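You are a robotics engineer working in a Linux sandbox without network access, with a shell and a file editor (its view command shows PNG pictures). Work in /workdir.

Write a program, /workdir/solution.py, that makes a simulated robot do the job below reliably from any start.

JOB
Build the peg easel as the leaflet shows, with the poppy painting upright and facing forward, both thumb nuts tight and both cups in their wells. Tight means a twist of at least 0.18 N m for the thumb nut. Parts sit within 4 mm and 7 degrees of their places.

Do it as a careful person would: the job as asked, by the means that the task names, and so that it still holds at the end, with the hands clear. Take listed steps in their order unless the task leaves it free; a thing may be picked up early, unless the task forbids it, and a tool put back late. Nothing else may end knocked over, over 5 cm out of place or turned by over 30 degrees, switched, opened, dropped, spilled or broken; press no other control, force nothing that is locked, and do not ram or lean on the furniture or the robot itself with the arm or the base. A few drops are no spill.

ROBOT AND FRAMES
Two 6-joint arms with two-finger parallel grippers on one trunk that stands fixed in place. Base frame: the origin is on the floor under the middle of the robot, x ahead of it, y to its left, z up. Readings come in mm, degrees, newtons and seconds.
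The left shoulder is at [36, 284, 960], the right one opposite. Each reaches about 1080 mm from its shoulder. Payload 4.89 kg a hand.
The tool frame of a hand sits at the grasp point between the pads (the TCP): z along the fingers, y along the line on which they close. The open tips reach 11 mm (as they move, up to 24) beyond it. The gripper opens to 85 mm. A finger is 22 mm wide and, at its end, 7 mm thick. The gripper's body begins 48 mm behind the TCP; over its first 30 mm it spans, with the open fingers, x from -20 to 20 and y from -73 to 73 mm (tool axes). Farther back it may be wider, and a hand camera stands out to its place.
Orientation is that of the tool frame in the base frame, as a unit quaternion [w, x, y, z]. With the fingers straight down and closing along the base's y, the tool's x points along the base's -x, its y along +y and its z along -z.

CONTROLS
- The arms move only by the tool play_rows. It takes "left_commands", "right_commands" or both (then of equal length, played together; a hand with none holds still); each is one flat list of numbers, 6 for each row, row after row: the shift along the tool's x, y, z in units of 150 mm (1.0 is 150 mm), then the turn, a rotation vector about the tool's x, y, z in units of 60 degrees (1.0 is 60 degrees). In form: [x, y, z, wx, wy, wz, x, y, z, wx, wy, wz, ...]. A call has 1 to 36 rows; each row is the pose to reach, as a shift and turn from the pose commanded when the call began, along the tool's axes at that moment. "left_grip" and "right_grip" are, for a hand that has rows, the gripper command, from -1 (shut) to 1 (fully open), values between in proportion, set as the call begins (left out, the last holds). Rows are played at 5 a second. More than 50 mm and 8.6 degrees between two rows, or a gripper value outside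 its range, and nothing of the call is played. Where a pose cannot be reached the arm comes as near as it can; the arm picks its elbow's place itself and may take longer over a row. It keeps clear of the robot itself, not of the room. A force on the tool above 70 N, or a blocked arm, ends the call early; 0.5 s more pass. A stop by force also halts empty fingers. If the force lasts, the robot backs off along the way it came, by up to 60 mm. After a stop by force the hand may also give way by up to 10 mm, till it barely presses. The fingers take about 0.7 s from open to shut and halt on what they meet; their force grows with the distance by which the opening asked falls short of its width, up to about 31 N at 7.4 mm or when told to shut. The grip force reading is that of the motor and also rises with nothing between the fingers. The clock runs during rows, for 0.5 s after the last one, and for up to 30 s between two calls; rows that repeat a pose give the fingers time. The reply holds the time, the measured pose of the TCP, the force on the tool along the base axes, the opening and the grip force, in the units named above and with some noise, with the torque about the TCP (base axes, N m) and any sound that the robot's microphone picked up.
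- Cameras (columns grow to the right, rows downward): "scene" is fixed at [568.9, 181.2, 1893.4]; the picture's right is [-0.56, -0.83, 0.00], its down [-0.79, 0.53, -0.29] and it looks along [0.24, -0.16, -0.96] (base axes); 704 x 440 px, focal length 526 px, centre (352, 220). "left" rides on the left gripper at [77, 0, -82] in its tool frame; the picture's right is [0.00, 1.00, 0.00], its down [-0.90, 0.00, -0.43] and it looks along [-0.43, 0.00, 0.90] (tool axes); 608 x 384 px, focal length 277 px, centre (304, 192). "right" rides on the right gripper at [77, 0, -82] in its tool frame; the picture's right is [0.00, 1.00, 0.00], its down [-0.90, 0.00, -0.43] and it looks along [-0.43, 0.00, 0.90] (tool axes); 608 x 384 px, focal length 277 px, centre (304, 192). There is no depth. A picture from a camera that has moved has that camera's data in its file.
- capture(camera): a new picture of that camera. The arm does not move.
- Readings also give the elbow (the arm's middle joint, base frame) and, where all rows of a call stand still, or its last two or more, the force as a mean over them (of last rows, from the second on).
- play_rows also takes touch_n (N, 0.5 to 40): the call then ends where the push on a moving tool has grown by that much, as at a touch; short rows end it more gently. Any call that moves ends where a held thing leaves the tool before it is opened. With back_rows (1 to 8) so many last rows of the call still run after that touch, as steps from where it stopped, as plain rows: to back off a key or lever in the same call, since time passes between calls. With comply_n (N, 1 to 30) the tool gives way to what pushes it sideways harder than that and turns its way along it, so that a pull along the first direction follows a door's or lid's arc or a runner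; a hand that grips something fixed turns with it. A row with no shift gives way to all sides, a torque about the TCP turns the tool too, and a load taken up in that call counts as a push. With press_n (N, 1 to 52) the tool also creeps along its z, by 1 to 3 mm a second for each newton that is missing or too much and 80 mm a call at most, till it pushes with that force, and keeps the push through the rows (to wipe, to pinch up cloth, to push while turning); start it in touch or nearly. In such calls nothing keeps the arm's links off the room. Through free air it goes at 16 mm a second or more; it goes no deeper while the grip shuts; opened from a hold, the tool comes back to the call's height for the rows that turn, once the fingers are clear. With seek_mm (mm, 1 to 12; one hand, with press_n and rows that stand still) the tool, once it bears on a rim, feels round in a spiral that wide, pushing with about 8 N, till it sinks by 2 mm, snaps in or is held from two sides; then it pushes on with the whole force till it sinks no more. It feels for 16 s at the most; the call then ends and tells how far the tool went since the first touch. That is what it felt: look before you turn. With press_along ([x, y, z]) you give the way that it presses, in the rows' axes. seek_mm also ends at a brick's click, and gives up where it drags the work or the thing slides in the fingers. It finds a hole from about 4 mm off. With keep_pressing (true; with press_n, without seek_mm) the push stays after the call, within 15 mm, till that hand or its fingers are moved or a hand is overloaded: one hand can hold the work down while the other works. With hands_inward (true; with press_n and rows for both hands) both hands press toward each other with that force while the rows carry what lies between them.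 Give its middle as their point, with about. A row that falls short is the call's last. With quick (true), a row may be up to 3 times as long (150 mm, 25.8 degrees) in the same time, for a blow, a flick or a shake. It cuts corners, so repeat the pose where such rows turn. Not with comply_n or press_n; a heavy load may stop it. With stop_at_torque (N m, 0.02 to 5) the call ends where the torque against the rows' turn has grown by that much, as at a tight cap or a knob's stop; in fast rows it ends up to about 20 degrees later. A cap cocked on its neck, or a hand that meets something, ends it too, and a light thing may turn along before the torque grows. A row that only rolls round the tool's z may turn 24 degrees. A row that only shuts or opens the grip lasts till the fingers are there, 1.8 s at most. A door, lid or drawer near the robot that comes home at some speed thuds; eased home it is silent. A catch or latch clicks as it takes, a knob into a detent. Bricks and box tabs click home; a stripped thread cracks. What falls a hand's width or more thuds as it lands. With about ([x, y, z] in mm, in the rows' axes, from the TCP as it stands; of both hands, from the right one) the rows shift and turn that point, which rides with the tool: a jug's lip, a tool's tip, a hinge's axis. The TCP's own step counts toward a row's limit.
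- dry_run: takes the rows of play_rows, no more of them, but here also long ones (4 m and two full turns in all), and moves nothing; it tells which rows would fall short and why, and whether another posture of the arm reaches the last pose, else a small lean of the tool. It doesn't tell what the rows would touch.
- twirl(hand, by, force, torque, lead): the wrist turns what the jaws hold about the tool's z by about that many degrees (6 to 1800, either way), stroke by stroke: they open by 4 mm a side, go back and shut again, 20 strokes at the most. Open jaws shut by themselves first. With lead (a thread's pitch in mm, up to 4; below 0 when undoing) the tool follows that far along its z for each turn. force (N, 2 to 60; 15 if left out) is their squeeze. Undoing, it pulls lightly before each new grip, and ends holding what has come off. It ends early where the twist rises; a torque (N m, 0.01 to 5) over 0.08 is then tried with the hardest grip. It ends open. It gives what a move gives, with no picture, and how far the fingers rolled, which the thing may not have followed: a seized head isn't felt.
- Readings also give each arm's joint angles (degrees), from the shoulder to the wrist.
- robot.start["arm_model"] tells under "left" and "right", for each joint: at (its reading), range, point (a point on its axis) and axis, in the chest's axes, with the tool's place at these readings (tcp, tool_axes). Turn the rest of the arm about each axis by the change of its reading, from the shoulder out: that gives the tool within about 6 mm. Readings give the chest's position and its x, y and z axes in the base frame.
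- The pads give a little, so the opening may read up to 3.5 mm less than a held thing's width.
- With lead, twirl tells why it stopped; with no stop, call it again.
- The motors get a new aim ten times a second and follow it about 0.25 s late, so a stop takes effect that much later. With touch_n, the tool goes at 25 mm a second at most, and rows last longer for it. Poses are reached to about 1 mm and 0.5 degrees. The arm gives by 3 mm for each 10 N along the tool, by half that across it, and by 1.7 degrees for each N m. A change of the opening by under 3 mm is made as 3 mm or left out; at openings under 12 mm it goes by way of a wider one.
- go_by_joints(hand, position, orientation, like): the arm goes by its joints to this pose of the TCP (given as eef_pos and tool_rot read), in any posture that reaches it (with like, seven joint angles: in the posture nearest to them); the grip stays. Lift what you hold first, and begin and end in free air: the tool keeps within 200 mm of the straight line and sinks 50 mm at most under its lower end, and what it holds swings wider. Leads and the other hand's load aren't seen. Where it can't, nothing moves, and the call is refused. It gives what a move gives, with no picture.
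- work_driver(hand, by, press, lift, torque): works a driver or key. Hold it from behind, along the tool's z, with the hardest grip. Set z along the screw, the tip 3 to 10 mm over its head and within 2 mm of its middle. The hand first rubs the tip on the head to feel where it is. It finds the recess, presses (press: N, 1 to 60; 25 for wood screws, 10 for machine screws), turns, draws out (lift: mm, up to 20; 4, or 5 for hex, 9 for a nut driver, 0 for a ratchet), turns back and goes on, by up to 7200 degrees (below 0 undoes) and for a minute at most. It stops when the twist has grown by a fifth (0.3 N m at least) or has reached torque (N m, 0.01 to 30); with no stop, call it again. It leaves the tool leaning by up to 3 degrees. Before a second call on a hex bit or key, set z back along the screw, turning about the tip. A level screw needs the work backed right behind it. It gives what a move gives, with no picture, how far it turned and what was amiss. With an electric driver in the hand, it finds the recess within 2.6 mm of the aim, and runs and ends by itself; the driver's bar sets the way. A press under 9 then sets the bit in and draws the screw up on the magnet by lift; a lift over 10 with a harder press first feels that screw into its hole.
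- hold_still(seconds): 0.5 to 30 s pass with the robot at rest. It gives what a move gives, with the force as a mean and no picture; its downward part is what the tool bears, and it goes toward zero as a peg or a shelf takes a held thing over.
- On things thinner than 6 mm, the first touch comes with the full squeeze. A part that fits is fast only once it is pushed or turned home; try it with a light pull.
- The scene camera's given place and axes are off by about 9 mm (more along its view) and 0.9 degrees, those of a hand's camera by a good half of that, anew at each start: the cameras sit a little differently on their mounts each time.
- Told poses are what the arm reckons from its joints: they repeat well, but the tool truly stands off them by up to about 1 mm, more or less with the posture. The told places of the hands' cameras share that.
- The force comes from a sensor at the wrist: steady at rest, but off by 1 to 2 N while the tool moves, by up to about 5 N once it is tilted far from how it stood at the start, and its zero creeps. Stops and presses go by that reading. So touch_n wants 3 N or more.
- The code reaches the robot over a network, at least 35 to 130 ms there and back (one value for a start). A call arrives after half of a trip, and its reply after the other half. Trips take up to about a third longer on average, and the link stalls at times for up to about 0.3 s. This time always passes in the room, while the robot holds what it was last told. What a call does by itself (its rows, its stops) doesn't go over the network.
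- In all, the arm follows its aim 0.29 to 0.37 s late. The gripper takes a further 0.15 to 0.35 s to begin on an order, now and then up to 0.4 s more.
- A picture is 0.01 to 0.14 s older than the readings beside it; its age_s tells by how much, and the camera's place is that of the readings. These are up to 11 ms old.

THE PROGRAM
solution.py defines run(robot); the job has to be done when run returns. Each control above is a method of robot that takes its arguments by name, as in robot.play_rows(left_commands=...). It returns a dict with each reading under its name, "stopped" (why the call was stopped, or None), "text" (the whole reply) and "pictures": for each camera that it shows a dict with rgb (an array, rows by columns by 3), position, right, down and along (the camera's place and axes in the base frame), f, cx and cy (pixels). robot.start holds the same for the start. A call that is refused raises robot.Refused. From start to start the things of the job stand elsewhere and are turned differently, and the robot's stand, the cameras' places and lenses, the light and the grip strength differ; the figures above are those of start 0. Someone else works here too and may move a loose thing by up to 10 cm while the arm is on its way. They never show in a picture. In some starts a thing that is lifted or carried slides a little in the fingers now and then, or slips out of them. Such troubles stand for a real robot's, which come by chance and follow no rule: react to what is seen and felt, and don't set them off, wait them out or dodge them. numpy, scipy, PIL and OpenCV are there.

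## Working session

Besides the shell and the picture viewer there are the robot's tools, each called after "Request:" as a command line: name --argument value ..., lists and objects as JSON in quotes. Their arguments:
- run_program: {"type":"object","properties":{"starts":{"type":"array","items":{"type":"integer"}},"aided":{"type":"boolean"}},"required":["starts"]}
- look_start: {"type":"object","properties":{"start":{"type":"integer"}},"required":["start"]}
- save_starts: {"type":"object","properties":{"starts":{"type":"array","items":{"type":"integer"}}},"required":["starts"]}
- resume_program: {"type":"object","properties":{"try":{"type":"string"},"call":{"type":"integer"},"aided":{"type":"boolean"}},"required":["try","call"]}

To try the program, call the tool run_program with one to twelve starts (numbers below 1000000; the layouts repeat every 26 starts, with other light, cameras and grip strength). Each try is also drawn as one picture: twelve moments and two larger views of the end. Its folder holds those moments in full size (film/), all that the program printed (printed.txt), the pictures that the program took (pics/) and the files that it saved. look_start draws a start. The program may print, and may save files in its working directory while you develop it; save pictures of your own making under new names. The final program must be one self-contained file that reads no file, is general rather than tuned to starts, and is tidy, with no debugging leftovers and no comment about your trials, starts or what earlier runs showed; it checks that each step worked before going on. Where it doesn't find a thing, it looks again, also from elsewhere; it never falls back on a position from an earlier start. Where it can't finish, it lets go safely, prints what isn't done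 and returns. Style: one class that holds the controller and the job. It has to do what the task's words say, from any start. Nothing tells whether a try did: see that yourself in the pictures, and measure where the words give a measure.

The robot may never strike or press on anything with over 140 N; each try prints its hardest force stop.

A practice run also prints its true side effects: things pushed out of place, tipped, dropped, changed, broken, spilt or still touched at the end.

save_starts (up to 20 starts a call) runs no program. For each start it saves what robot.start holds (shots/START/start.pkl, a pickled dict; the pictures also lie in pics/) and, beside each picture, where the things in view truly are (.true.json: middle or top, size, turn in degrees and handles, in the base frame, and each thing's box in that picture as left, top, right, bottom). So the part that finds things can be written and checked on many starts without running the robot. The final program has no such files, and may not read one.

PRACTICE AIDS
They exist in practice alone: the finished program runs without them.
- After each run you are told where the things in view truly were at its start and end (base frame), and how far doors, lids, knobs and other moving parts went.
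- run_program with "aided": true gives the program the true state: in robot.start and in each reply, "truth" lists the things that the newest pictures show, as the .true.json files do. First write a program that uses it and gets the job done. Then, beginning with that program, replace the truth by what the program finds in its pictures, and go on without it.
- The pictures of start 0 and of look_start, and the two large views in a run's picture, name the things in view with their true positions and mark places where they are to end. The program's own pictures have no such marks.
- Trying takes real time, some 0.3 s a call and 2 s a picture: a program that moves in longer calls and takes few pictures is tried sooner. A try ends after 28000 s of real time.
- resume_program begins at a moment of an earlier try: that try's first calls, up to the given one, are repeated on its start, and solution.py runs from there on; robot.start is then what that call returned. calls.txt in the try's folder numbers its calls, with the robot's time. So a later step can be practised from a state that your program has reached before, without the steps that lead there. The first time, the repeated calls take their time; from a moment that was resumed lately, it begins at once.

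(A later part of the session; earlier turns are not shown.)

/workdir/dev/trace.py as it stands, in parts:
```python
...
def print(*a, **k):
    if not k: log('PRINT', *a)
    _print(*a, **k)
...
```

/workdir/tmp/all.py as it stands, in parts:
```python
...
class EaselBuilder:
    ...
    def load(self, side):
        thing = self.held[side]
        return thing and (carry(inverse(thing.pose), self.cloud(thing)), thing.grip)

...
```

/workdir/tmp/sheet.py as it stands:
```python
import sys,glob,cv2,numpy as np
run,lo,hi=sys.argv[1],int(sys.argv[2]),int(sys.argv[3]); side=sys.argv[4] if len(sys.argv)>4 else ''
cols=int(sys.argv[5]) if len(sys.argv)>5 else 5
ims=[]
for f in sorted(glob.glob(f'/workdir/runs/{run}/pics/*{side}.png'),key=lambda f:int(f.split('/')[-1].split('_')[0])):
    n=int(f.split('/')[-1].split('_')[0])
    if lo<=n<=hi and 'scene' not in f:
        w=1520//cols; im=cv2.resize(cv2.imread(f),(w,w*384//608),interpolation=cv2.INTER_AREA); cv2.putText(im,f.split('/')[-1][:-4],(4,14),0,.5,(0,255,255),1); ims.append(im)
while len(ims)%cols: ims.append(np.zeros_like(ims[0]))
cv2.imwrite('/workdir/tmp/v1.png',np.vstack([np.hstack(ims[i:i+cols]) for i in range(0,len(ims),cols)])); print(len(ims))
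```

View /workdir/tmp/v1.png

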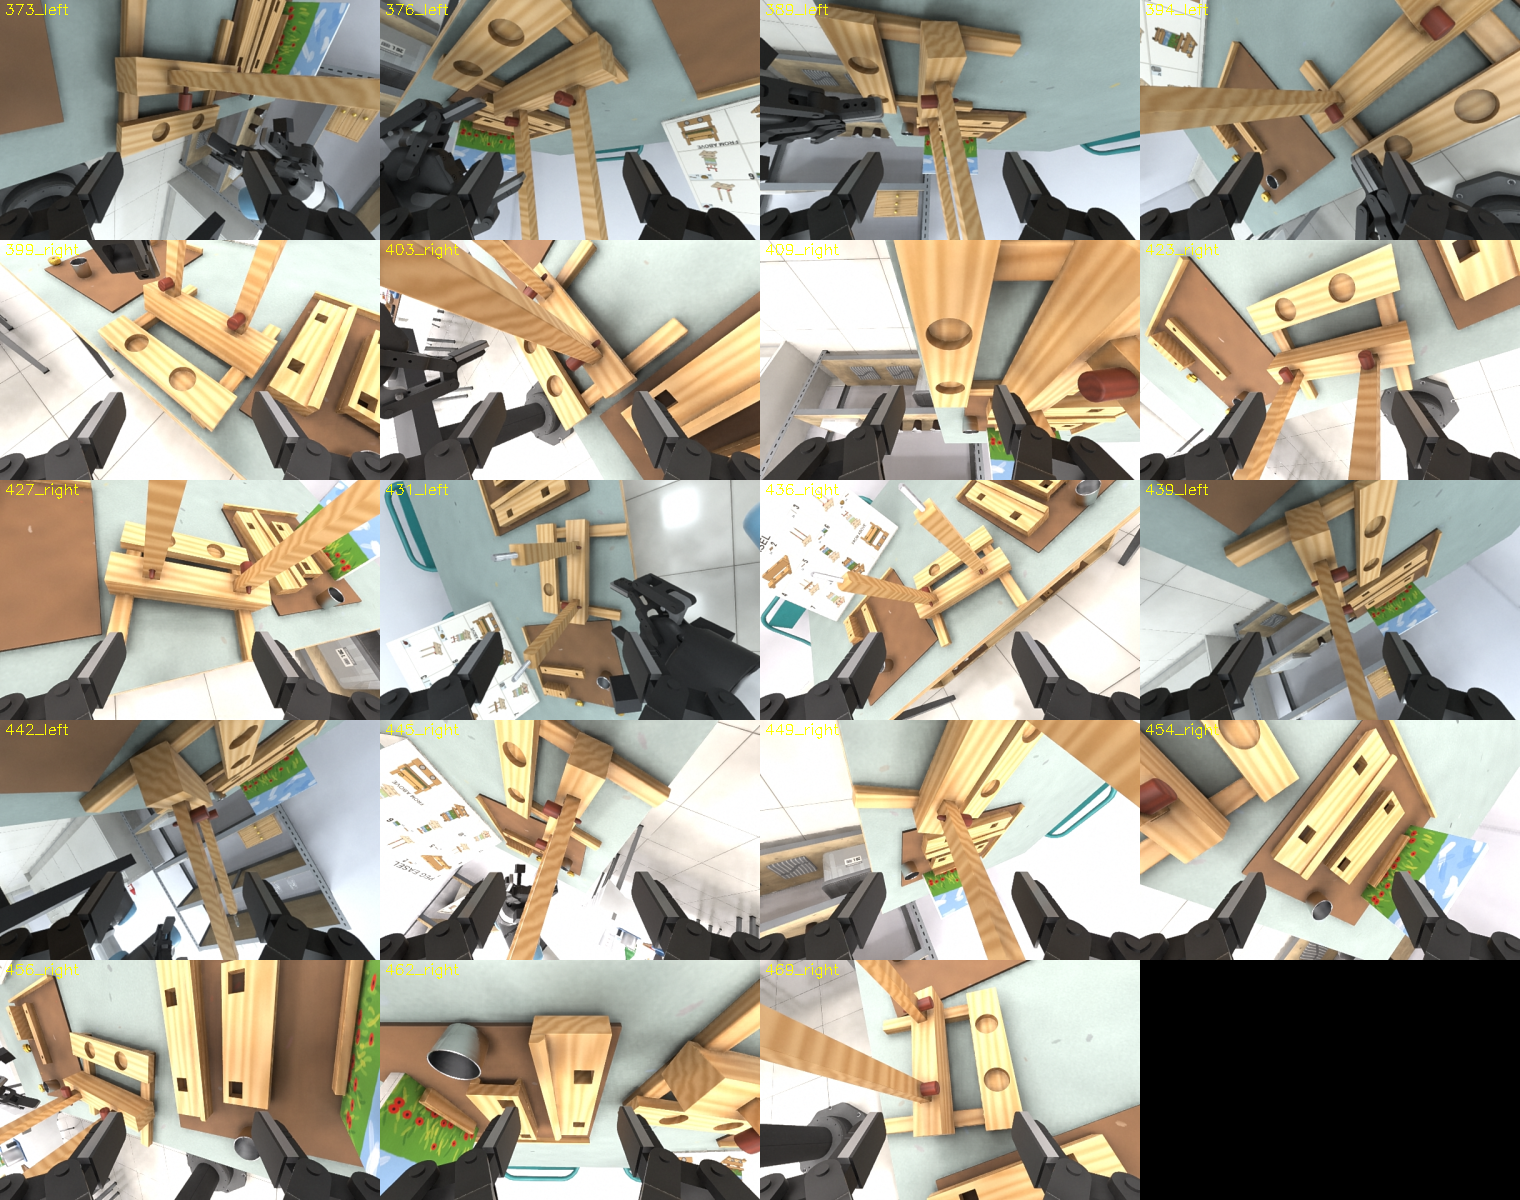

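```bash
cd /workdir; python3 - <<'E'
import json,glob
L=[l.split() for l in open('/workdir/runs/084_start5030/calls.txt') if l.split()[0].isdigit()]
caps=[(int(l[0]),float(l[1])) for l in L if l[3]=='capture']
fs=[f for f in sorted(glob.glob('/workdir/runs/084_start5030/pics/*.json'),key=lambda f:int(f.split('/')[-1].split('_')[0])) if '/000_' not in f]
for (c,t),f in zip(caps,fs):
    n=int(f.split('/')[-1].split('_')[0])
    if 70<n<125 or 150<n<180 or 228<n<277:
        s=json.load(open(f)); print(c,t,f.split('/')[-1],s['position'],[round(v,2) for v in s['along']])
E
python3 tmp/sheet.py 084_start5030 239 276 "" 4
```

```text
58 143.9 073_right.json [802.0, -175.3, 1019.0] [0.34, -0.0, -0.94]
61 149.6 076_right.json [971.2, -259.5, 989.6] [-0.44, 0.37, -0.82]
65 158.7 081_right.json [811.7, -220.8, 913.1] [0.42, 0.07, -0.9]
77 179.5 096_right.json [765.8, -107.3, 1023.7] [0.16, -0.3, -0.94]
79 183.5 098_right.json [901.7, -270.8, 989.4] [-0.43, 0.37, -0.82]
81 188.6 100_left.json [815.4, 128.3, 976.2] [0.57, -0.0, -0.82]
84 194.2 104_left.json [997.9, 247.4, 967.5] [-0.28, -0.5, -0.82]
88 203.7 109_left.json [817.3, 108.9, 923.1] [0.3, -0.06, -0.95]
93 210.0 114_left.json [808.7, 104.0, 904.0] [0.31, -0.05, -0.95]
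98 223.3 120_left.json [743.1, -215.7, 856.0] [1.0, 0.0, 0.1]
101 230.1 124_left.json [743.4, -215.4, 855.9] [1.0, 0.0, 0.1]
127 261.4 152_right.json [937.1, -377.1, 1163.0] [-0.29, 0.49, -0.82]
130 266.9 155_right.json [773.2, -130.3, 1191.9] [0.45, -0.37, -0.82]
134 276.5 160_left.json [793.1, 19.4, 958.4] [0.57, -0.0, -0.82]
136 279.6 162_left.json [958.9, 174.5, 981.6] [-0.1, -0.57, -0.82]
139 284.8 165_left.json [951.8, 46.1, 913.7] [-0.43, -0.01, -0.9]
144 291.4 171_left.json [950.5, 47.8, 893.4] [-0.43, -0.02, -0.9]
147 297.6 174_left.json [782.9, -95.6, 987.8] [0.79, -0.01, -0.61]
150 303.6 178_left.json [783.1, -95.5, 987.9] [0.79, -0.01, -0.61]
151 303.6 179_right.json [703.9, -249.4, 915.8] [0.66, 0.56, -0.5]
198 363.2 229_left.json [761.6, -93.0, 945.4] [0.86, -0.02, -0.52]
199 363.2 230_right.json [705.2, -247.8, 915.9] [0.67, 0.56, -0.5]
207 387.5 239_right.json [709.3, -240.2, 999.0] [0.44, 0.36, -0.82]
210 393.9 242_right.json [769.9, -31.0, 996.7] [0.1, -0.57, -0.82]
214 401.7 247_left.json [810.6, 143.2, 1074.0] [0.17, -0.93, -0.34]
216 405.4 249_left.json [917.6, 40.7, 1188.1] [-0.29, -0.5, -0.82]
218 413.3 251_left.json [986.0, 282.8, 914.2] [-0.44, -0.37, -0.82]
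221 420.3 254_left.json [845.6, 176.0, 913.5] [0.53, 0.2, -0.82]
224 426.9 258_left.json [961.3, 134.4, 912.8] [-0.29, 0.49, -0.82]
228 439.0 262_left.json [761.3, 267.3, 846.4] [0.83, -0.25, -0.49]
233 445.1 267_left.json [795.0, 256.0, 836.4] [0.84, -0.24, -0.49]
238 457.4 273_left.json [671.4, -183.5, 881.2] [0.77, -0.37, -0.53]
240 461.8 275_left.json [671.5, -183.4, 881.2] [0.77, -0.37, -0.53]
241 461.9 276_right.json [798.8, -389.1, 895.5] [0.17, 0.94, -0.31]
12
```

View /workdir/tmp/v1.png

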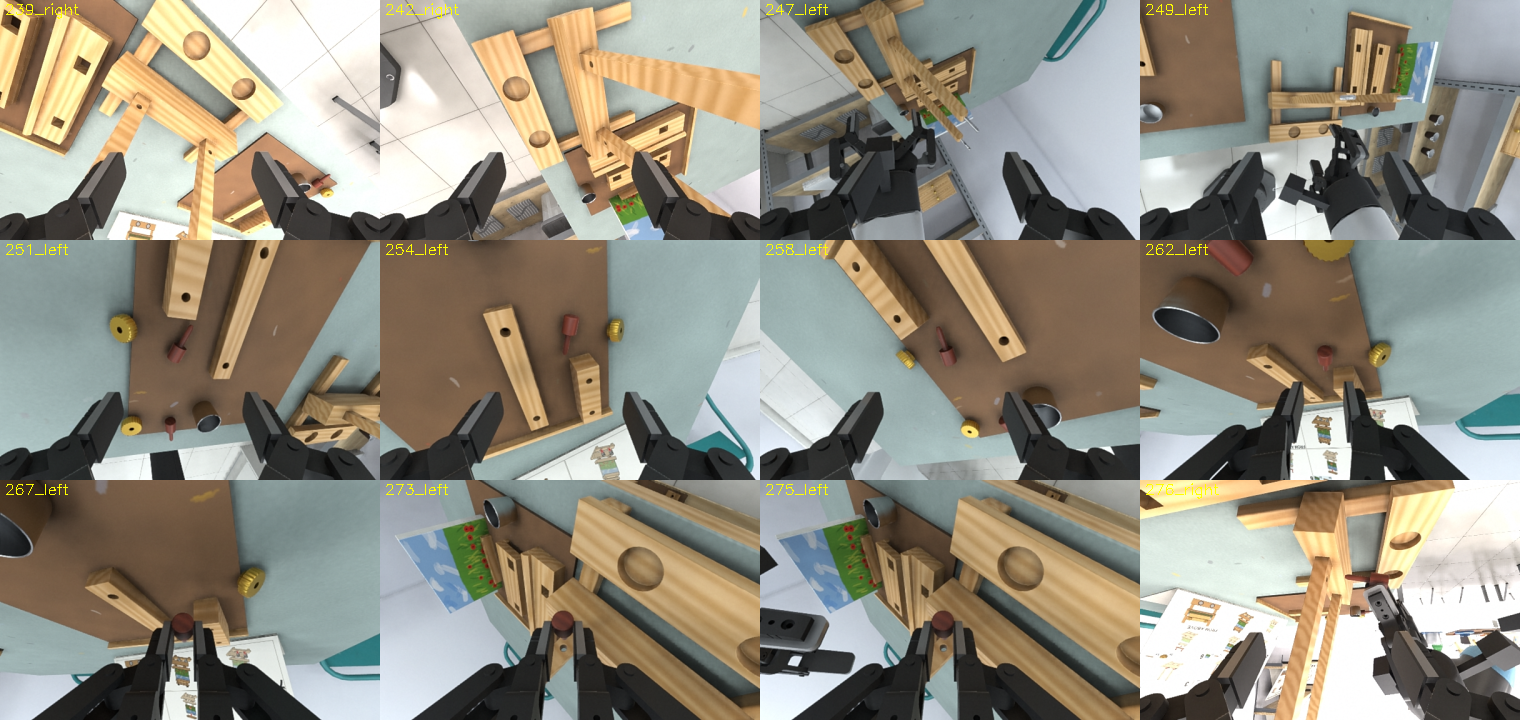

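```bash
cd /workdir; cmp solution.py tmp/clean_084.py && echo same; wc -l solution.py; python -c "import ast,sys; ast.parse(open('solution.py').read()); print('parses')"; grep -n "open(\|np.load\|pickle\|imwrite\|\.save(\|truth\|trace" solution.py | head -20; grep -n "^class \|^def " solution.py; ls -d *084* */*084* 2>/dev/null | head -20
```

```text
same
2577 solution.py
parses
726:        def is_open(a, b):
731:        if is_open(*joints):
751:                if not is_open(*joints[list(leg)]):
25:def shift(x=0.0, y=0.0, z=0.0):
31:def spin(vector):
37:def turn(axis, degrees):
41:def twist(vector):
45:def untwist(pose):
49:def inverse(pose):
53:def carry(pose, points):
57:def length(vectors):
61:def unit(vectors):
66:def frame(origin, z, y):
75:def angle(a, b):
79:def apart(a, b):
90:def box(low, high, place=EYE):
95:def rod(bottom, top, radius, place=EYE):
99:def dots(points):
104:def ring(radius, count):
111:def round_hole(place, diameter):
116:def square_hole(place, width, depth):
126:def box_edges(place, half):
141:def rod_edges(place, half, eye):
161:def crossing(points, eye, place, half, is_rod=False):
177:def hidden(points, eye, place, half, is_rod=False):
182:def gleaming(points, eye, up):
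191:def distances(points, place, half, is_rod=False):
198:def resting(attitude, cloud, middle):
203:def shape(name, boxes=(), rods=(), holes=(), rests=(EYE,), lays=(), twins=(EYE,), colour="wood", enough=0.68):
224:def outline(model, eye, focal):
258:def tip(gap):
264:def hand_balls(gap):
280:def span(gap):
292:def finger_mask(gap, lens, picture):
308:def pinch(point, tilt, width, place=EYE, cost=0.0):
314:def pinches(place, width, depth, spots, tilts):
325:def leaning(*tilts, each=0.03):
435:def project(picture, lens, points):
441:def balanced(rgb, gains):
448:def sample(image, pixels):
453:def blobs(image, radius):
460:class Setback(Exception):
467:class EaselBuilder:
2576:def run(robot):
runs/084_start5024
runs/084_start5025
runs/084_start5026
runs/084_start5027
runs/084_start5028
runs/084_start5029
runs/084_start5030
runs/084_start5031
runs/084_start5032
runs/084_start5033
runs/084_start5034
runs/084_start5035
shots/1084
tmp/clean_084.py
```

```bash
cd /workdir; grep -n "#" solution.py | head -80; grep -n -i "start [0-9]\|trial\|earlier run\|debug\|TODO" solution.py | head
```

```text
23:# ---------------------------------------------------------------- poses
88:# ---------------------------------------------------------------- solids
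251:# ---------------------------------------------------------------- the hand
285:# Shares of the shoulder, the elbow and the wrist's three corners in a ball's centre, and its radius.
329:# ---------------------------------------------------------------- the kit
433:# ---------------------------------------------------------------- pictures
485:    # ------------------------------------------------------------ kinematics
546:    # ------------------------------------------------------------ readings and calls
616:    # ------------------------------------------------------------ clearance and free moves
829:    # ------------------------------------------------------------ pictures and edge fitting
1070:    # ------------------------------------------------------------ finding things
1333:    # ------------------------------------------------------------ looking
1535:    # ------------------------------------------------------------ choosing grasps
1718:    # ------------------------------------------------------------ taking and setting down
1910:    # ------------------------------------------------------------ mounting
2249:    # ------------------------------------------------------------ work with both hands
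2368:    # ------------------------------------------------------------ the job
1740:        trials = [(turn("y", tilt), 4, 0.08) for tilt in (10, -10, 20, -20, 30, -30) if thing.model is CUP]
1741:        trials += [(shift(z=depth), 0, 0) for depth in (0, 3, -3, 6, -6)] if deep else [(EYE, 0, 0), (EYE, 8, 0)]
1742:        for attempt in range(len(trials) + 12):
1743:            if attempt < len(trials):
1744:                slide, slack, handicap = trials[attempt]
```

```bash
cd /workdir; ls runs/084_start5030; cat runs/084_start5030/printed.txt | head -60; sed -n 185,240p runs/084_start5030/calls.txt | cut -c1-220
```

```text
calls.txt
film
film.png
pics
printed.txt
solution.py
Setback: the left arm was stopped: it leant on something.
Setback: the ledge is no longer where it was.
Setback: the holder has left the fingers.
The easel is built.
185 346.4 s play_rows
186 348.3 s play_rows
187 348.3 s capture
188 348.4 s capture
189 350.6 s play_rows
190 350.6 s capture
191 350.7 s capture
192 358.8 s play_rows
193 358.8 s capture
194 358.9 s capture
195 360.6 s play_rows
196 362.1 s play_rows
197 363.2 s play_rows
198 363.2 s capture
199 363.2 s capture
200 366.1 s play_rows
201 368.8 s play_rows
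202 371.2 s play_rows
203 376.2 s play_rows
204 379.5 s play_rows
205 383.6 s play_rows
206 387.4 s play_rows
207 387.5 s capture
208 391.6 s play_rows
209 393.9 s play_rows
210 393.9 s capture
211 398.5 s play_rows
212 399.8 s play_rows
213 401.6 s play_rows
214 401.7 s capture
215 405.4 s play_rows
216 405.4 s capture
217 413.2 s play_rows
218 413.3 s capture
219 417.3 s play_rows
220 420.2 s play_rows
221 420.3 s capture
222 424.3 s play_rows
223 426.8 s play_rows
224 426.9 s capture
225 431.9 s play_rows
226 436.1 s play_rows
227 439.0 s play_rows
228 439.0 s capture
229 440.2 s play_rows
230 442.1 s play_rows
231 443.6 s play_rows
232 445.1 s play_rows
233 445.1 s capture
234 449.1 s play_rows
235 450.4 s play_rows
236 454.7 s play_rows
237 457.4 s play_rows
238 457.4 s capture
239 461.8 s play_rows
240 461.8 s capture
```

```bash
cd /workdir; sed -n 251,328p solution.py; sed -n 460,830p solution.py
```

```text
# ---------------------------------------------------------------- the hand

LENS = frame([76.6, 0, -81.6], [-0.4302, 0, 0.9027], [-0.9027, 0, -0.4302])
SIGHT = frame([0, 0, 12], [0, 0, 12] - LENS[:3, 3], [0, 1, 0])
COMPLIANCE = np.array([0.15, 0.15, 0.3])


def tip(gap):
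    """How far the fingertips reach beyond the TCP at this opening."""
    return np.sqrt(57.15 ** 2 - (gap / 2 - 6) ** 2) - 33.15


@lru_cache(maxsize=None)
def hand_balls(gap):
    """Rows of centre and radius of balls that fill the hand, in the tool frame."""
    y, z = gap / 2, tip(gap)
    knuckle = -68 - 20 * (gap / 85) ** 2
    finger = [(x, y + 3.5, z - d, 3.5) for x in (-7.5, 0, 7.5) for d in (3.5, 11, 19, 27, 34)]
    finger += [(x, y + t, z, 0) for x in (-11, 11) for t in (0, 7)]
    finger += [(x, y + 7.5, z - d, 6) for x in (-5, 5) for d in (13, 23, 33)]
    finger += [(x, y + 10, z - 48, 11) for x in (-9, 9)] + [(x, y / 2 + 11, z / 2 - 65, 11) for x in (-9, 9)]
    finger += [(0, y + 23, z - 52, 13), (0, y / 2 + 40, (z - 52 + knuckle) / 2, 14), (0, 56, knuckle, 14),
               (0, 13, -68, 21), (0, 22, -88, 22), (84, 7, -98, 19)]
    finger = np.array(finger, float)
    body = [(0, 0, -d, 42) for d in (122, 148, 175, 205)] + [(0, 0, -242, 64), (0, 0, -265, 62),
                                                             (-44, 0, -102, 25), (55, 0, -115, 10)]
    return np.vstack([finger, finger * [1, -1, 1, 1], body])


def span(gap):
    """Points in the space between the fingers, in the tool frame."""
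    return np.array([(0, y * gap, tip(gap) - d) for y in (-0.3, -0.1, 0.1, 0.3) for d in (6, 22, 38)])


# Shares of the shoulder, the elbow and the wrist's three corners in a ball's centre, and its radius.
ARM_BALLS = np.array([(1 - t, t, -1, 1, 0, 100) for t in (0.3, 0.5, 0.7, 0.85, 1)]
                     + [(0, 1 - t, t, 0, 0, min(102 - 48 * t, 92)) for t in np.linspace(0, 1, 10)]
                     + [(0, 0, 1 - t, t, 0, 66) for t in (-0.2, 0.3, 0.65, 1)]
                     + [(0, 0, 0, 1 - t, t, 64) for t in (-0.25, 0.5)])


def finger_mask(gap, lens, picture):
    """Where a hand's picture shows its own fingers."""
    y, z = gap / 2, tip(gap)
    pieces = [[(11.5, y - 0.3, z + 0.5), (11.5, y + 8, z + 0.5), (11.5, y - 0.3, z - 38), (11.5, y + 8, z - 38)],
              [(11, y + 2, z - 6), (11, y + 14, z - 6), (11, y + 2, z - 45), (11, y + 16, z - 45)],
              [(20, y + 1, z - 38), (20, y + 18, z - 38), (20, 2, -70), (20, 22, -70)],
              [(15, y + 8, z - 38), (15, y + 33, z - 43), (15, 70, -72), (15, y + 8, z - 60)]]
    mask = np.zeros(picture.rgb.shape[:2], np.uint8)
    for piece in pieces:
        corners = np.vstack([piece, np.array(piece) * [-1, 1, 1]])
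        for side in (1, -1):
            pixels = project(picture, lens, corners * [1, side, 1])[0]
            cv2.fillConvexPoly(mask, cv2.convexHull(np.int32(np.round(pixels))), 1)
    return mask


def pinch(point, tilt, width, place=EYE, cost=0.0):
    """Both grasps whose fingertips end at point, closing along y and leaning by tilt from -z, in the axes of place."""
    tool = place @ shift(*point) @ turn("y", 180 + tilt) @ shift(z=-tip(width))
    return [Record(pose=tool @ turn("z", roll), width=width, cost=cost) for roll in (0, 180)]


def pinches(place, width, depth, spots, tilts):
    """Grasps on a bar along place's x whose top is at place; spots and tilts map values to their costs."""
    grasps = []
    for spot, spot_cost in spots.items():
        for tilt, tilt_cost in tilts.items():
            sin = np.sin(np.radians(tilt))
            point = [spot - min(depth, 20) / 2 * sin, 0, 11 * abs(sin) - depth]
            grasps += pinch(point, tilt, width, place, spot_cost + tilt_cost)
    return grasps


def leaning(*tilts, each=0.03):
    return {sign * tilt: each * tilt for tilt in tilts for sign in (1, -1)}


class Setback(Exception):
    """A step did not work out."""


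TROUBLES = Setback, ArithmeticError, LookupError, ValueError, cv2.error


class EaselBuilder:
    def __init__(self, robot):
        self.robot = robot
        self.reading = dict(robot.start)
        self.random = np.random.default_rng(0)
        self.links = {side: self.measure_links(side) for side in SIDES}
        self.aim = {side: self.tool(side) for side in SIDES}
        self.trim = {side: EYE for side in SIDES}
        self.mount = {side: EYE for side in SIDES}
        self.gains = {side: np.ones(3) for side in SIDES}
        self.held = {side: None for side in SIDES}
        self.things, self.lost, self.trail = [], [], []
        self.base = self.site = self.yaw = None
        self.secured_at = EYE
        self.doubt = self.berth = 0
        self.tasks = self.leaflet()
        self.table = Record(height=740.0, near=None, far=None)

    # ------------------------------------------------------------ kinematics

    def measure_links(self, side):
        model = self.robot.start["arm_model"][side]
        point, across = np.array(model["point"], float), np.array(model["axis"][1], float)
        flat = point - np.outer(point @ across, across)
        down = np.array(model["tool_axes"][2], float)
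        wrist = point[5] + unit(model["axis"][5]) * (unit(model["axis"][5]) @ (point[6] - point[5]))
        return Record(root=point[0] + self.robot.start["chest position"], upper=length(flat[3] - flat[1]),
                      fore=length(flat[4] - flat[3]), offset=(wrist - point[0]) @ across,
                      wrist=length(wrist - point[5]), hand=(model["tcp"] - wrist) @ down,
                      limits=np.delete(np.array(model["range"], float), 2, axis=0))

    def solve_joints(self, side, poses):
        """Joint angles for tool poses, and how many mm of reach are to spare (negative: out of reach)."""
        arm, sign = self.links[side], SIDES[side]
        poses = np.asarray(poses)
        x, z = poses[..., :3, 0], poses[..., :3, 2]
        wrist = poses[..., :3, 3] - arm.hand * z - arm.root
        heading = np.arctan2(wrist[..., 1], wrist[..., 0])
        heading = heading - np.arcsin(np.clip(arm.offset / length(wrist[..., :2]), -1, 1))
        ahead = np.stack([np.cos(heading), np.sin(heading), 0 * heading], -1)
        across = np.cross(UP, ahead)
        link = unit(np.cross(z, across))
        end = wrist - arm.wrist * link
        out, up = (end * ahead).sum(-1), end[..., 2]
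        span = np.hypot(out, up)
        elbow = np.arccos(np.clip((span ** 2 - arm.upper ** 2 - arm.fore ** 2) / (2 * arm.upper * arm.fore), -1, 1))
        shoulder = np.arctan2(out, up) - np.arctan2(arm.fore * np.sin(elbow), arm.upper + arm.fore * np.cos(elbow))
        pitch = shoulder + elbow + np.pi / 2 - np.arctan2((link * ahead).sum(-1), link[..., 2])
        swing = np.arccos(np.clip(-sign * (z * across).sum(-1), -1, 1))
        roll = -sign * np.arctan2((np.cross(x, link) * z).sum(-1), -(link * x).sum(-1))
        joints = np.degrees(np.stack([-sign * heading, shoulder, elbow, pitch, swing, roll], -1))
        joints[..., 3] = (joints[..., 3] + 75) % 360 - 75
        allowed = ((joints > arm.limits[:, 0] + 2.5) & (joints < arm.limits[:, 1] - 2.5)).all(-1)
        allowed &= (joints[..., 2] < 145) & (joints[..., 3] > 25) & (joints[..., 4] > 24) & (joints[..., 4] < 140)
        return joints, np.where(allowed, arm.upper + arm.fore - span - 3, -99.0)

    def skeleton(self, side, joints):
        """The tool's poses at these joint angles, and the ends of the arm's links."""
        arm, sign = self.links[side], SIDES[side]
        heading, shoulder, elbow, pitch, swing, roll = np.radians(joints).T[..., None]
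        ahead = np.cos(heading) * [1, 0, 0] - sign * np.sin(heading) * [0, 1, 0]
        across = np.cos(heading) * [0, 1, 0] + sign * np.sin(heading) * [1, 0, 0]
        upper, fore, link, normal = (np.sin(a) * ahead + np.cos(a) * UP for a in (
            shoulder, shoulder + elbow, shoulder + elbow - pitch + np.pi / 2, shoulder + elbow - pitch + np.pi))
        bend = arm.root + arm.upper * upper
        end = bend + arm.fore * fore
        knuckle = end + arm.offset * across
        z = np.sin(swing) * normal - sign * np.cos(swing) * across
        out = np.cos(swing) * normal + sign * np.sin(swing) * across
        x, y = -np.cos(roll) * link - np.sin(roll) * out, sign * (np.cos(roll) * out - np.sin(roll) * link)
        poses = np.tile(EYE, z.shape[:-1] + (1, 1))
        poses[..., :3, :] = np.stack([x, y, z, knuckle + arm.wrist * link + arm.hand * z], -1)
        return poses, np.stack([arm.root + 0 * bend, bend, end, knuckle, knuckle + arm.wrist * link], -2)

    def arm_balls(self, side, pose):
        """Balls that fill the arm behind the hand."""
        ends = self.skeleton(side, self.solve_joints(side, pose)[0])[1]
        return np.c_[ARM_BALLS[:, :5] @ ends, ARM_BALLS[:, 5] + self.berth]

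    # ------------------------------------------------------------ readings and calls

    def tool(self, side):
        pose = shift(*self.reading[side + "_eef_pos"])
        pose[:3, :3] = Rotation.from_quat(np.roll(self.reading[side + "_tool_rot"], -1)).as_matrix()
        return pose

    def gap(self, side):
        return float(np.clip(self.reading[side + "_finger_gap"], 0, 85))

    def force(self, side):
        return np.array(self.reading[side + "_force"], float)

    def call(self, control, **arguments):
        try:
            reply = getattr(self.robot, control)(**arguments)
        except self.robot.Refused as refusal:
            raise Setback(f"{control} was refused: {refusal}") from None
        self.reading.update(reply)
        for side, thing in self.held.items():
            if thing:
                thing.pose = self.tool(side) @ thing.grip
        return reply

    def play(self, side, poses, gap=None, **options):
        """Plays tool poses as rows, in as many calls as it takes; tells why it stopped, if it did."""
        poses = list(poses)
        if gap is not None:
            options[side + "_grip"] = float(np.clip(gap / 42.5 - 1, -1, 1))
        while poses:
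            rows = np.array([untwist(inverse(self.aim[side]) @ pose) for pose in poses[:36]])
            too_far = np.flatnonzero(length(rows[:, 3:]) > 100)
            rows = rows[:too_far[0]] if len(too_far) else rows
            commands = (rows / [150, 150, 150, 60, 60, 60]).ravel().tolist()
            reply = self.call("play_rows", **{side + "_commands": commands}, **options)
            self.aim[side], poses = poses[len(rows) - 1], poses[len(rows):]
            short = "out of reach" in reply["text"] and max(apart(self.tool(side), self.aim[side])) > 2
            stopped = reply["stopped"]
            if "leant on" in reply["text"]:
                stopped, self.berth = "it leant on something", min(self.berth + 6, 18)
            if stopped or short or "press_n" in options or "comply_n" in options:
                self.aim[side] = self.tool(side)
            if stopped:
                return stopped
            if short:
                raise Setback(f"the {side} hand fell short of its goal")
        return None

    def line(self, side, goal, step=25.0, **options):
        """Moves the tool straight to goal, by step mm a row."""
        self.make_way(side, [goal])
        start = self.aim[side]
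        way = untwist(inverse(start) @ goal)
        count = int(np.ceil(max(length(way[:3]) / step, length(way[3:]) / min(step / 3, 6), 0.5)))
        return self.play(side, [start @ twist(way * (k + 1) / count) for k in range(count)], **options)

    def ease(self, side, free):
        """Takes the push off a tool that has given way under it; free is the force that it read without a push."""
        tool = self.tool(side)
        push = (self.force(side) - free) @ tool[:3, :3]
        self.aim[side] = tool
        if length(push) > 4:
            self.aim[side] = tool @ shift(*-push * COMPLIANCE)
            self.play(side, [tool] * 2)
            self.aim[side] = self.tool(side)

    def set_gap(self, side, gap):
        if gap == 0 or abs(gap - self.gap(side)) > 3:
            self.play(side, [self.aim[side]] * 2, gap)

    # ------------------------------------------------------------ clearance and free moves

    def body(self, side, pose, gap, load=None):
        """Balls that fill an arm with its tool at pose, and points of its load (a model and its grip)."""
        hand = hand_balls(round(gap))
        balls = [np.c_[carry(pose, hand[:, :3]), hand[:, 3]], self.arm_balls(side, pose)]
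        if load:
            balls.append(dots(carry(pose @ load[1], load[0])))
        return np.vstack(balls)

    def load(self, side):
        thing = self.held[side]
        return thing and (carry(inverse(thing.pose), self.cloud(thing)), thing.grip)

    def family(self, thing):
        """A thing with all that is mounted on it."""
        return [thing] + [t for t in self.things if t.seat is not None and thing.model is BASE]

    def cloud(self, thing):
        return np.vstack([carry(self.where(t), t.model.cloud) for t in self.family(thing)])

    def where(self, thing):
        return thing.pose if thing.seat is None else self.base.pose @ thing.seat

    def room(self, balls, without=(), ground=1):
        """The least distance of balls from the things, the leaflet and (times ground) the table and its boards."""
        centres, radii = balls[:, :3], balls[:, 3]
        height = centres[:, 2] - self.table.height
        before = np.maximum(self.table.near - centres[:, 0], 0) if self.table.near else 0
        least = ground * (np.where(before > 0, np.hypot(np.maximum(height, 0), before), height) - radii).min()
        if self.table.far:
            behind = (self.table.far + 0.55 * height - centres[:, 0]) * 0.87 - radii
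            least = min(least, np.maximum(behind, height - 290 - radii).min())
        return self.room_among(balls, without, least, ground)

    def room_among(self, balls, without, least=50.0, ground=1):
        """The least distance of balls from the things, if it is under least."""
        centres, radii = balls[:, :3], balls[:, 3]
        for thing in self.things:
            if any(thing is t for t in without):
                continue
            pose = self.where(thing)
            near = length(centres - carry(pose, thing.model.middle)) - radii - thing.model.radius < least
            if near.any():
                for place, half, is_rod in thing.model.solids:
                    gap = (distances(centres[near], pose @ place, half, is_rod) - radii[near]).min()
                    least = min(least, gap * (ground if thing.model is BOARD else 1))
        return least

    def other_arm(self, side, pose=None):
        """Balls for the other arm and its load, where it is or with its tool at pose."""
        other = OTHER[side]
        balls = self.body(other, self.aim[other] if pose is None else pose, self.gap(other), self.load(other))
        return balls[(balls[:, 3] > 10) | (np.arange(len(balls)) % 4 == 0)]

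    def between(self, balls, other):
        """The least distance between the balls of two arms."""
        some = balls[(balls[:, 3] > 10) | (np.arange(len(balls)) % 4 == 0)]
        return (length(some[:, None, :3] - other[:, :3]) - some[:, 3:] - other[:, 3]).min()

    def free_room(self, side, pose, other, gap=None):
        """The clearance from everything else of an arm and what it holds, or the space between its empty fingers."""
        thing, gap = self.held[side], self.gap(side) if gap is None else gap
        balls = self.body(side, pose, gap, self.load(side) or (span(gap), EYE))
        return min(self.between(balls, other) - 15, self.room(balls, self.family(thing) if thing else ()))

    def arm_room(self, side, poses):
        """How far an arm stays from the other one with its tool at these poses."""
        other = self.other_arm(side)
        return min(self.between(self.body(side, pose, self.gap(side), self.load(side)), other) for pose in poses)

    def make_way(self, side, poses):
        """Sends the other arm aside if this one would come too near to it at one of these poses."""
        if self.arm_room(side, poses) < 10 and not self.park(OTHER[side]) and self.arm_room(side, poses) < 0:
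            raise Setback("the arms block each other")

    def joint_leg(self, side, a, b, step):
        """Tool poses from joints a to joints b, easing in and out."""
        rough = self.skeleton(side, np.linspace(a, b, 9))[0]
        shifts = length(np.diff(rough[:, :3, 3], axis=0))
        turns = np.degrees(np.arccos(np.clip(((rough[1:, :3, :3] * rough[:-1, :3, :3]).sum((1, 2)) - 1) / 2, -1, 1)))
        count = int(np.ceil(8 * max(shifts.max() / step, turns.max() / min(step / 5, 7), 1 / 8)))
        speeds = np.r_[0.35, 0.7, np.ones(count - 1), 0.7, 0.35]
        return self.skeleton(side, a + np.outer(np.cumsum(speeds) / speeds.sum(), b - a))[0]

    def corners(self, side, start, goal):
        """Poses by way of which the tool might get round what stands between start and goal."""
        a, b = self.solve_joints(side, [start, goal])[0]
        poses = [shift(z=h) @ pose @ shift(x, 0, -z) for pose in (start, goal)
                 for x, z, h in ((0, 45, 0), (0, 100, 0), (0, 90, 80), (50, 70, 0))]
        middles = list(self.skeleton(side, np.linspace(a, b, 5)[1:-1])[0])
        rests = [self.rest_pose(side) @ turn("z", roll) for roll in (0, 90, -90)]
        for pose in [start, goal] + middles + rests:
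            inward = unit((self.links[side].root - pose[:3, 3]) * [1, 1, 0])
            moves = (50, 0), (120, 0), (200, 0), (280, 0), (110, 70), (200, 70), (290, 70), (260, 160), (40, 150)
            poses += [shift(*h * UP + d * inward) @ pose for h, d in moves]
        return poses + [pose for hand, pose in self.trail if hand == side][-4:]

    def route(self, side, goal, margin=6):
        """Joint angles of the corners of a clear way to goal, or None. A load keeps low and over the table."""
        start, other, thing = self.aim[side], self.other_arm(side), self.held[side]
        ends = [self.free_room(side, pose, other) for pose in (start, goal)]
        if self.solve_joints(side, goal)[1] < 0 or ends[1] < 0:
            return None

        def is_clear(pose):
            gone = length(pose[:3, 3] - [start[:3, 3], goal[:3, 3]])
            wanted = min(margin, *(0.8 * np.minimum(ends, 15) - 1 + margin / 130 * gone + 0.2 * np.minimum(ends, 0)))
            return self.free_room(side, pose, other) >= wanted

        def is_open(a, b):
            poses = self.joint_leg(side, a, b, 22)
            return all(is_clear(poses[k]) for k in sorted(range(len(poses)), key=lambda k: -((k + 1) & -(k + 1))))

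        joints = self.solve_joints(side, [start, goal])[0]
        if is_open(*joints):
            return joints
        poses = self.corners(side, start, goal)
        spares = self.solve_joints(side, poses)[1]
        poses = [start, goal] + [pose for pose, spare in zip(poses, spares) if spare > 0 and is_clear(pose)]
        joints = self.solve_joints(side, poses)[0]
        costs = length((joints[:, None] - joints) * [1, 1, 0.6, 0.4, 0.4, 0.3]) + 4
        if thing:
            x, _, z = np.array([carry(pose @ thing.grip, thing.model.middle) for pose in poses]).T
            costs += np.clip(self.table.near + 50 - x, 0, 60) + 0.03 * (z - self.table.height)
        tried = set()
        while len(tried) < 300:
            before = dijkstra(costs, indices=0, return_predecessors=True)[1]
            if before[1] < 0:
                return None
            way = [1]
            while way[0]:
                way.insert(0, before[way[0]])
            for leg in [leg for leg in zip(way, way[1:]) if leg not in tried]:
                tried.add(leg)
                if not is_open(*joints[list(leg)]):
                    costs[leg] = np.inf
                    break
            else:
                return joints[way]
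        return None

    def travel(self, side, goal, gap=None):
        """Takes the tool to goal by a clear way, sending the other arm aside if need be.

        Fingers reach farther as they shut, so the hand first makes room for that.
        """
        if gap is not None and gap < self.gap(side) - 3:
            other, gaps = self.other_arm(side), np.linspace(self.gap(side), gap, 4)
            now, *shutting = (self.free_room(side, self.aim[side], other, each) for each in gaps)
            if min(shutting) < min(now - 2, 5):
                self.travel(side, self.aim[side] @ shift(z=-20))
            self.set_gap(side, gap)
            if self.gap(side) > gap + 5:
                self.draw_back(side, 85)
                raise Setback("something stands between the fingers")
        for margin, aside in ((20, False), (20, not self.held[OTHER[side]]), (6, False), (6, True)):
            if aside:
                self.park_other(side)
            way = self.route(side, goal, margin)
            if way is not None:
                break
        else:
            raise Setback(f"no clear way for the {side} hand")
        self.follow(side, way)
        if gap is not None:
            self.set_gap(side, gap)

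    def follow(self, side, way):
        """Moves an arm through the corners of a route."""
        for a, b in zip(way, way[1:]):
            self.trail.append((side, self.aim[side]))
            stopped = self.play(side, self.joint_leg(side, a, b, 28 if self.held[side] else 42))
            if stopped:
                raise Setback(f"the {side} arm was stopped: {stopped}")
            miss = apart(self.tool(side), self.aim[side])[0]
            if miss > 2:
                meant, self.aim[side] = self.aim[side], self.tool(side)
                if miss > 15 or self.line(side, meant, step=8):
                    raise Setback(f"the {side} hand fell short of its goal")

    def rise(self, side):
        """Lifts a hand straight up, over the height of the easel if it reaches that far."""
        for height in (340, 300, 260, 200):
            goal = shift(z=self.table.height + height - self.aim[side][2, 3]) @ self.aim[side]
            if self.solve_joints(side, goal)[1] > 0:
                return self.line(side, goal)

    def rest_pose(self, side):
        return shift(500, 470 * SIDES[side], self.table.height + 300) @ DOWN

    def park(self, side):
        """Takes an arm aside; tells whether it is there."""
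        goal = self.rest_pose(side)
        if apart(self.aim[side], goal)[0] < 12:
            return True
        for margin in (20, 6):
            way = self.route(side, goal, margin)
            if way is not None:
                self.follow(side, way)
                return True
        return False

    def park_other(self, side):
        """Takes the other arm aside; if this one is in the way it goes first, or both go back the way they came."""
        for hand, pose in [(side, self.rest_pose(side))] + self.trail[:-17:-1]:
            if self.park(OTHER[side]):
                return
            way = self.route(hand, pose)
            if way is not None:
                self.follow(hand, way)
        raise Setback("the arms block each other")

    # ------------------------------------------------------------ pictures and edge fitting
```

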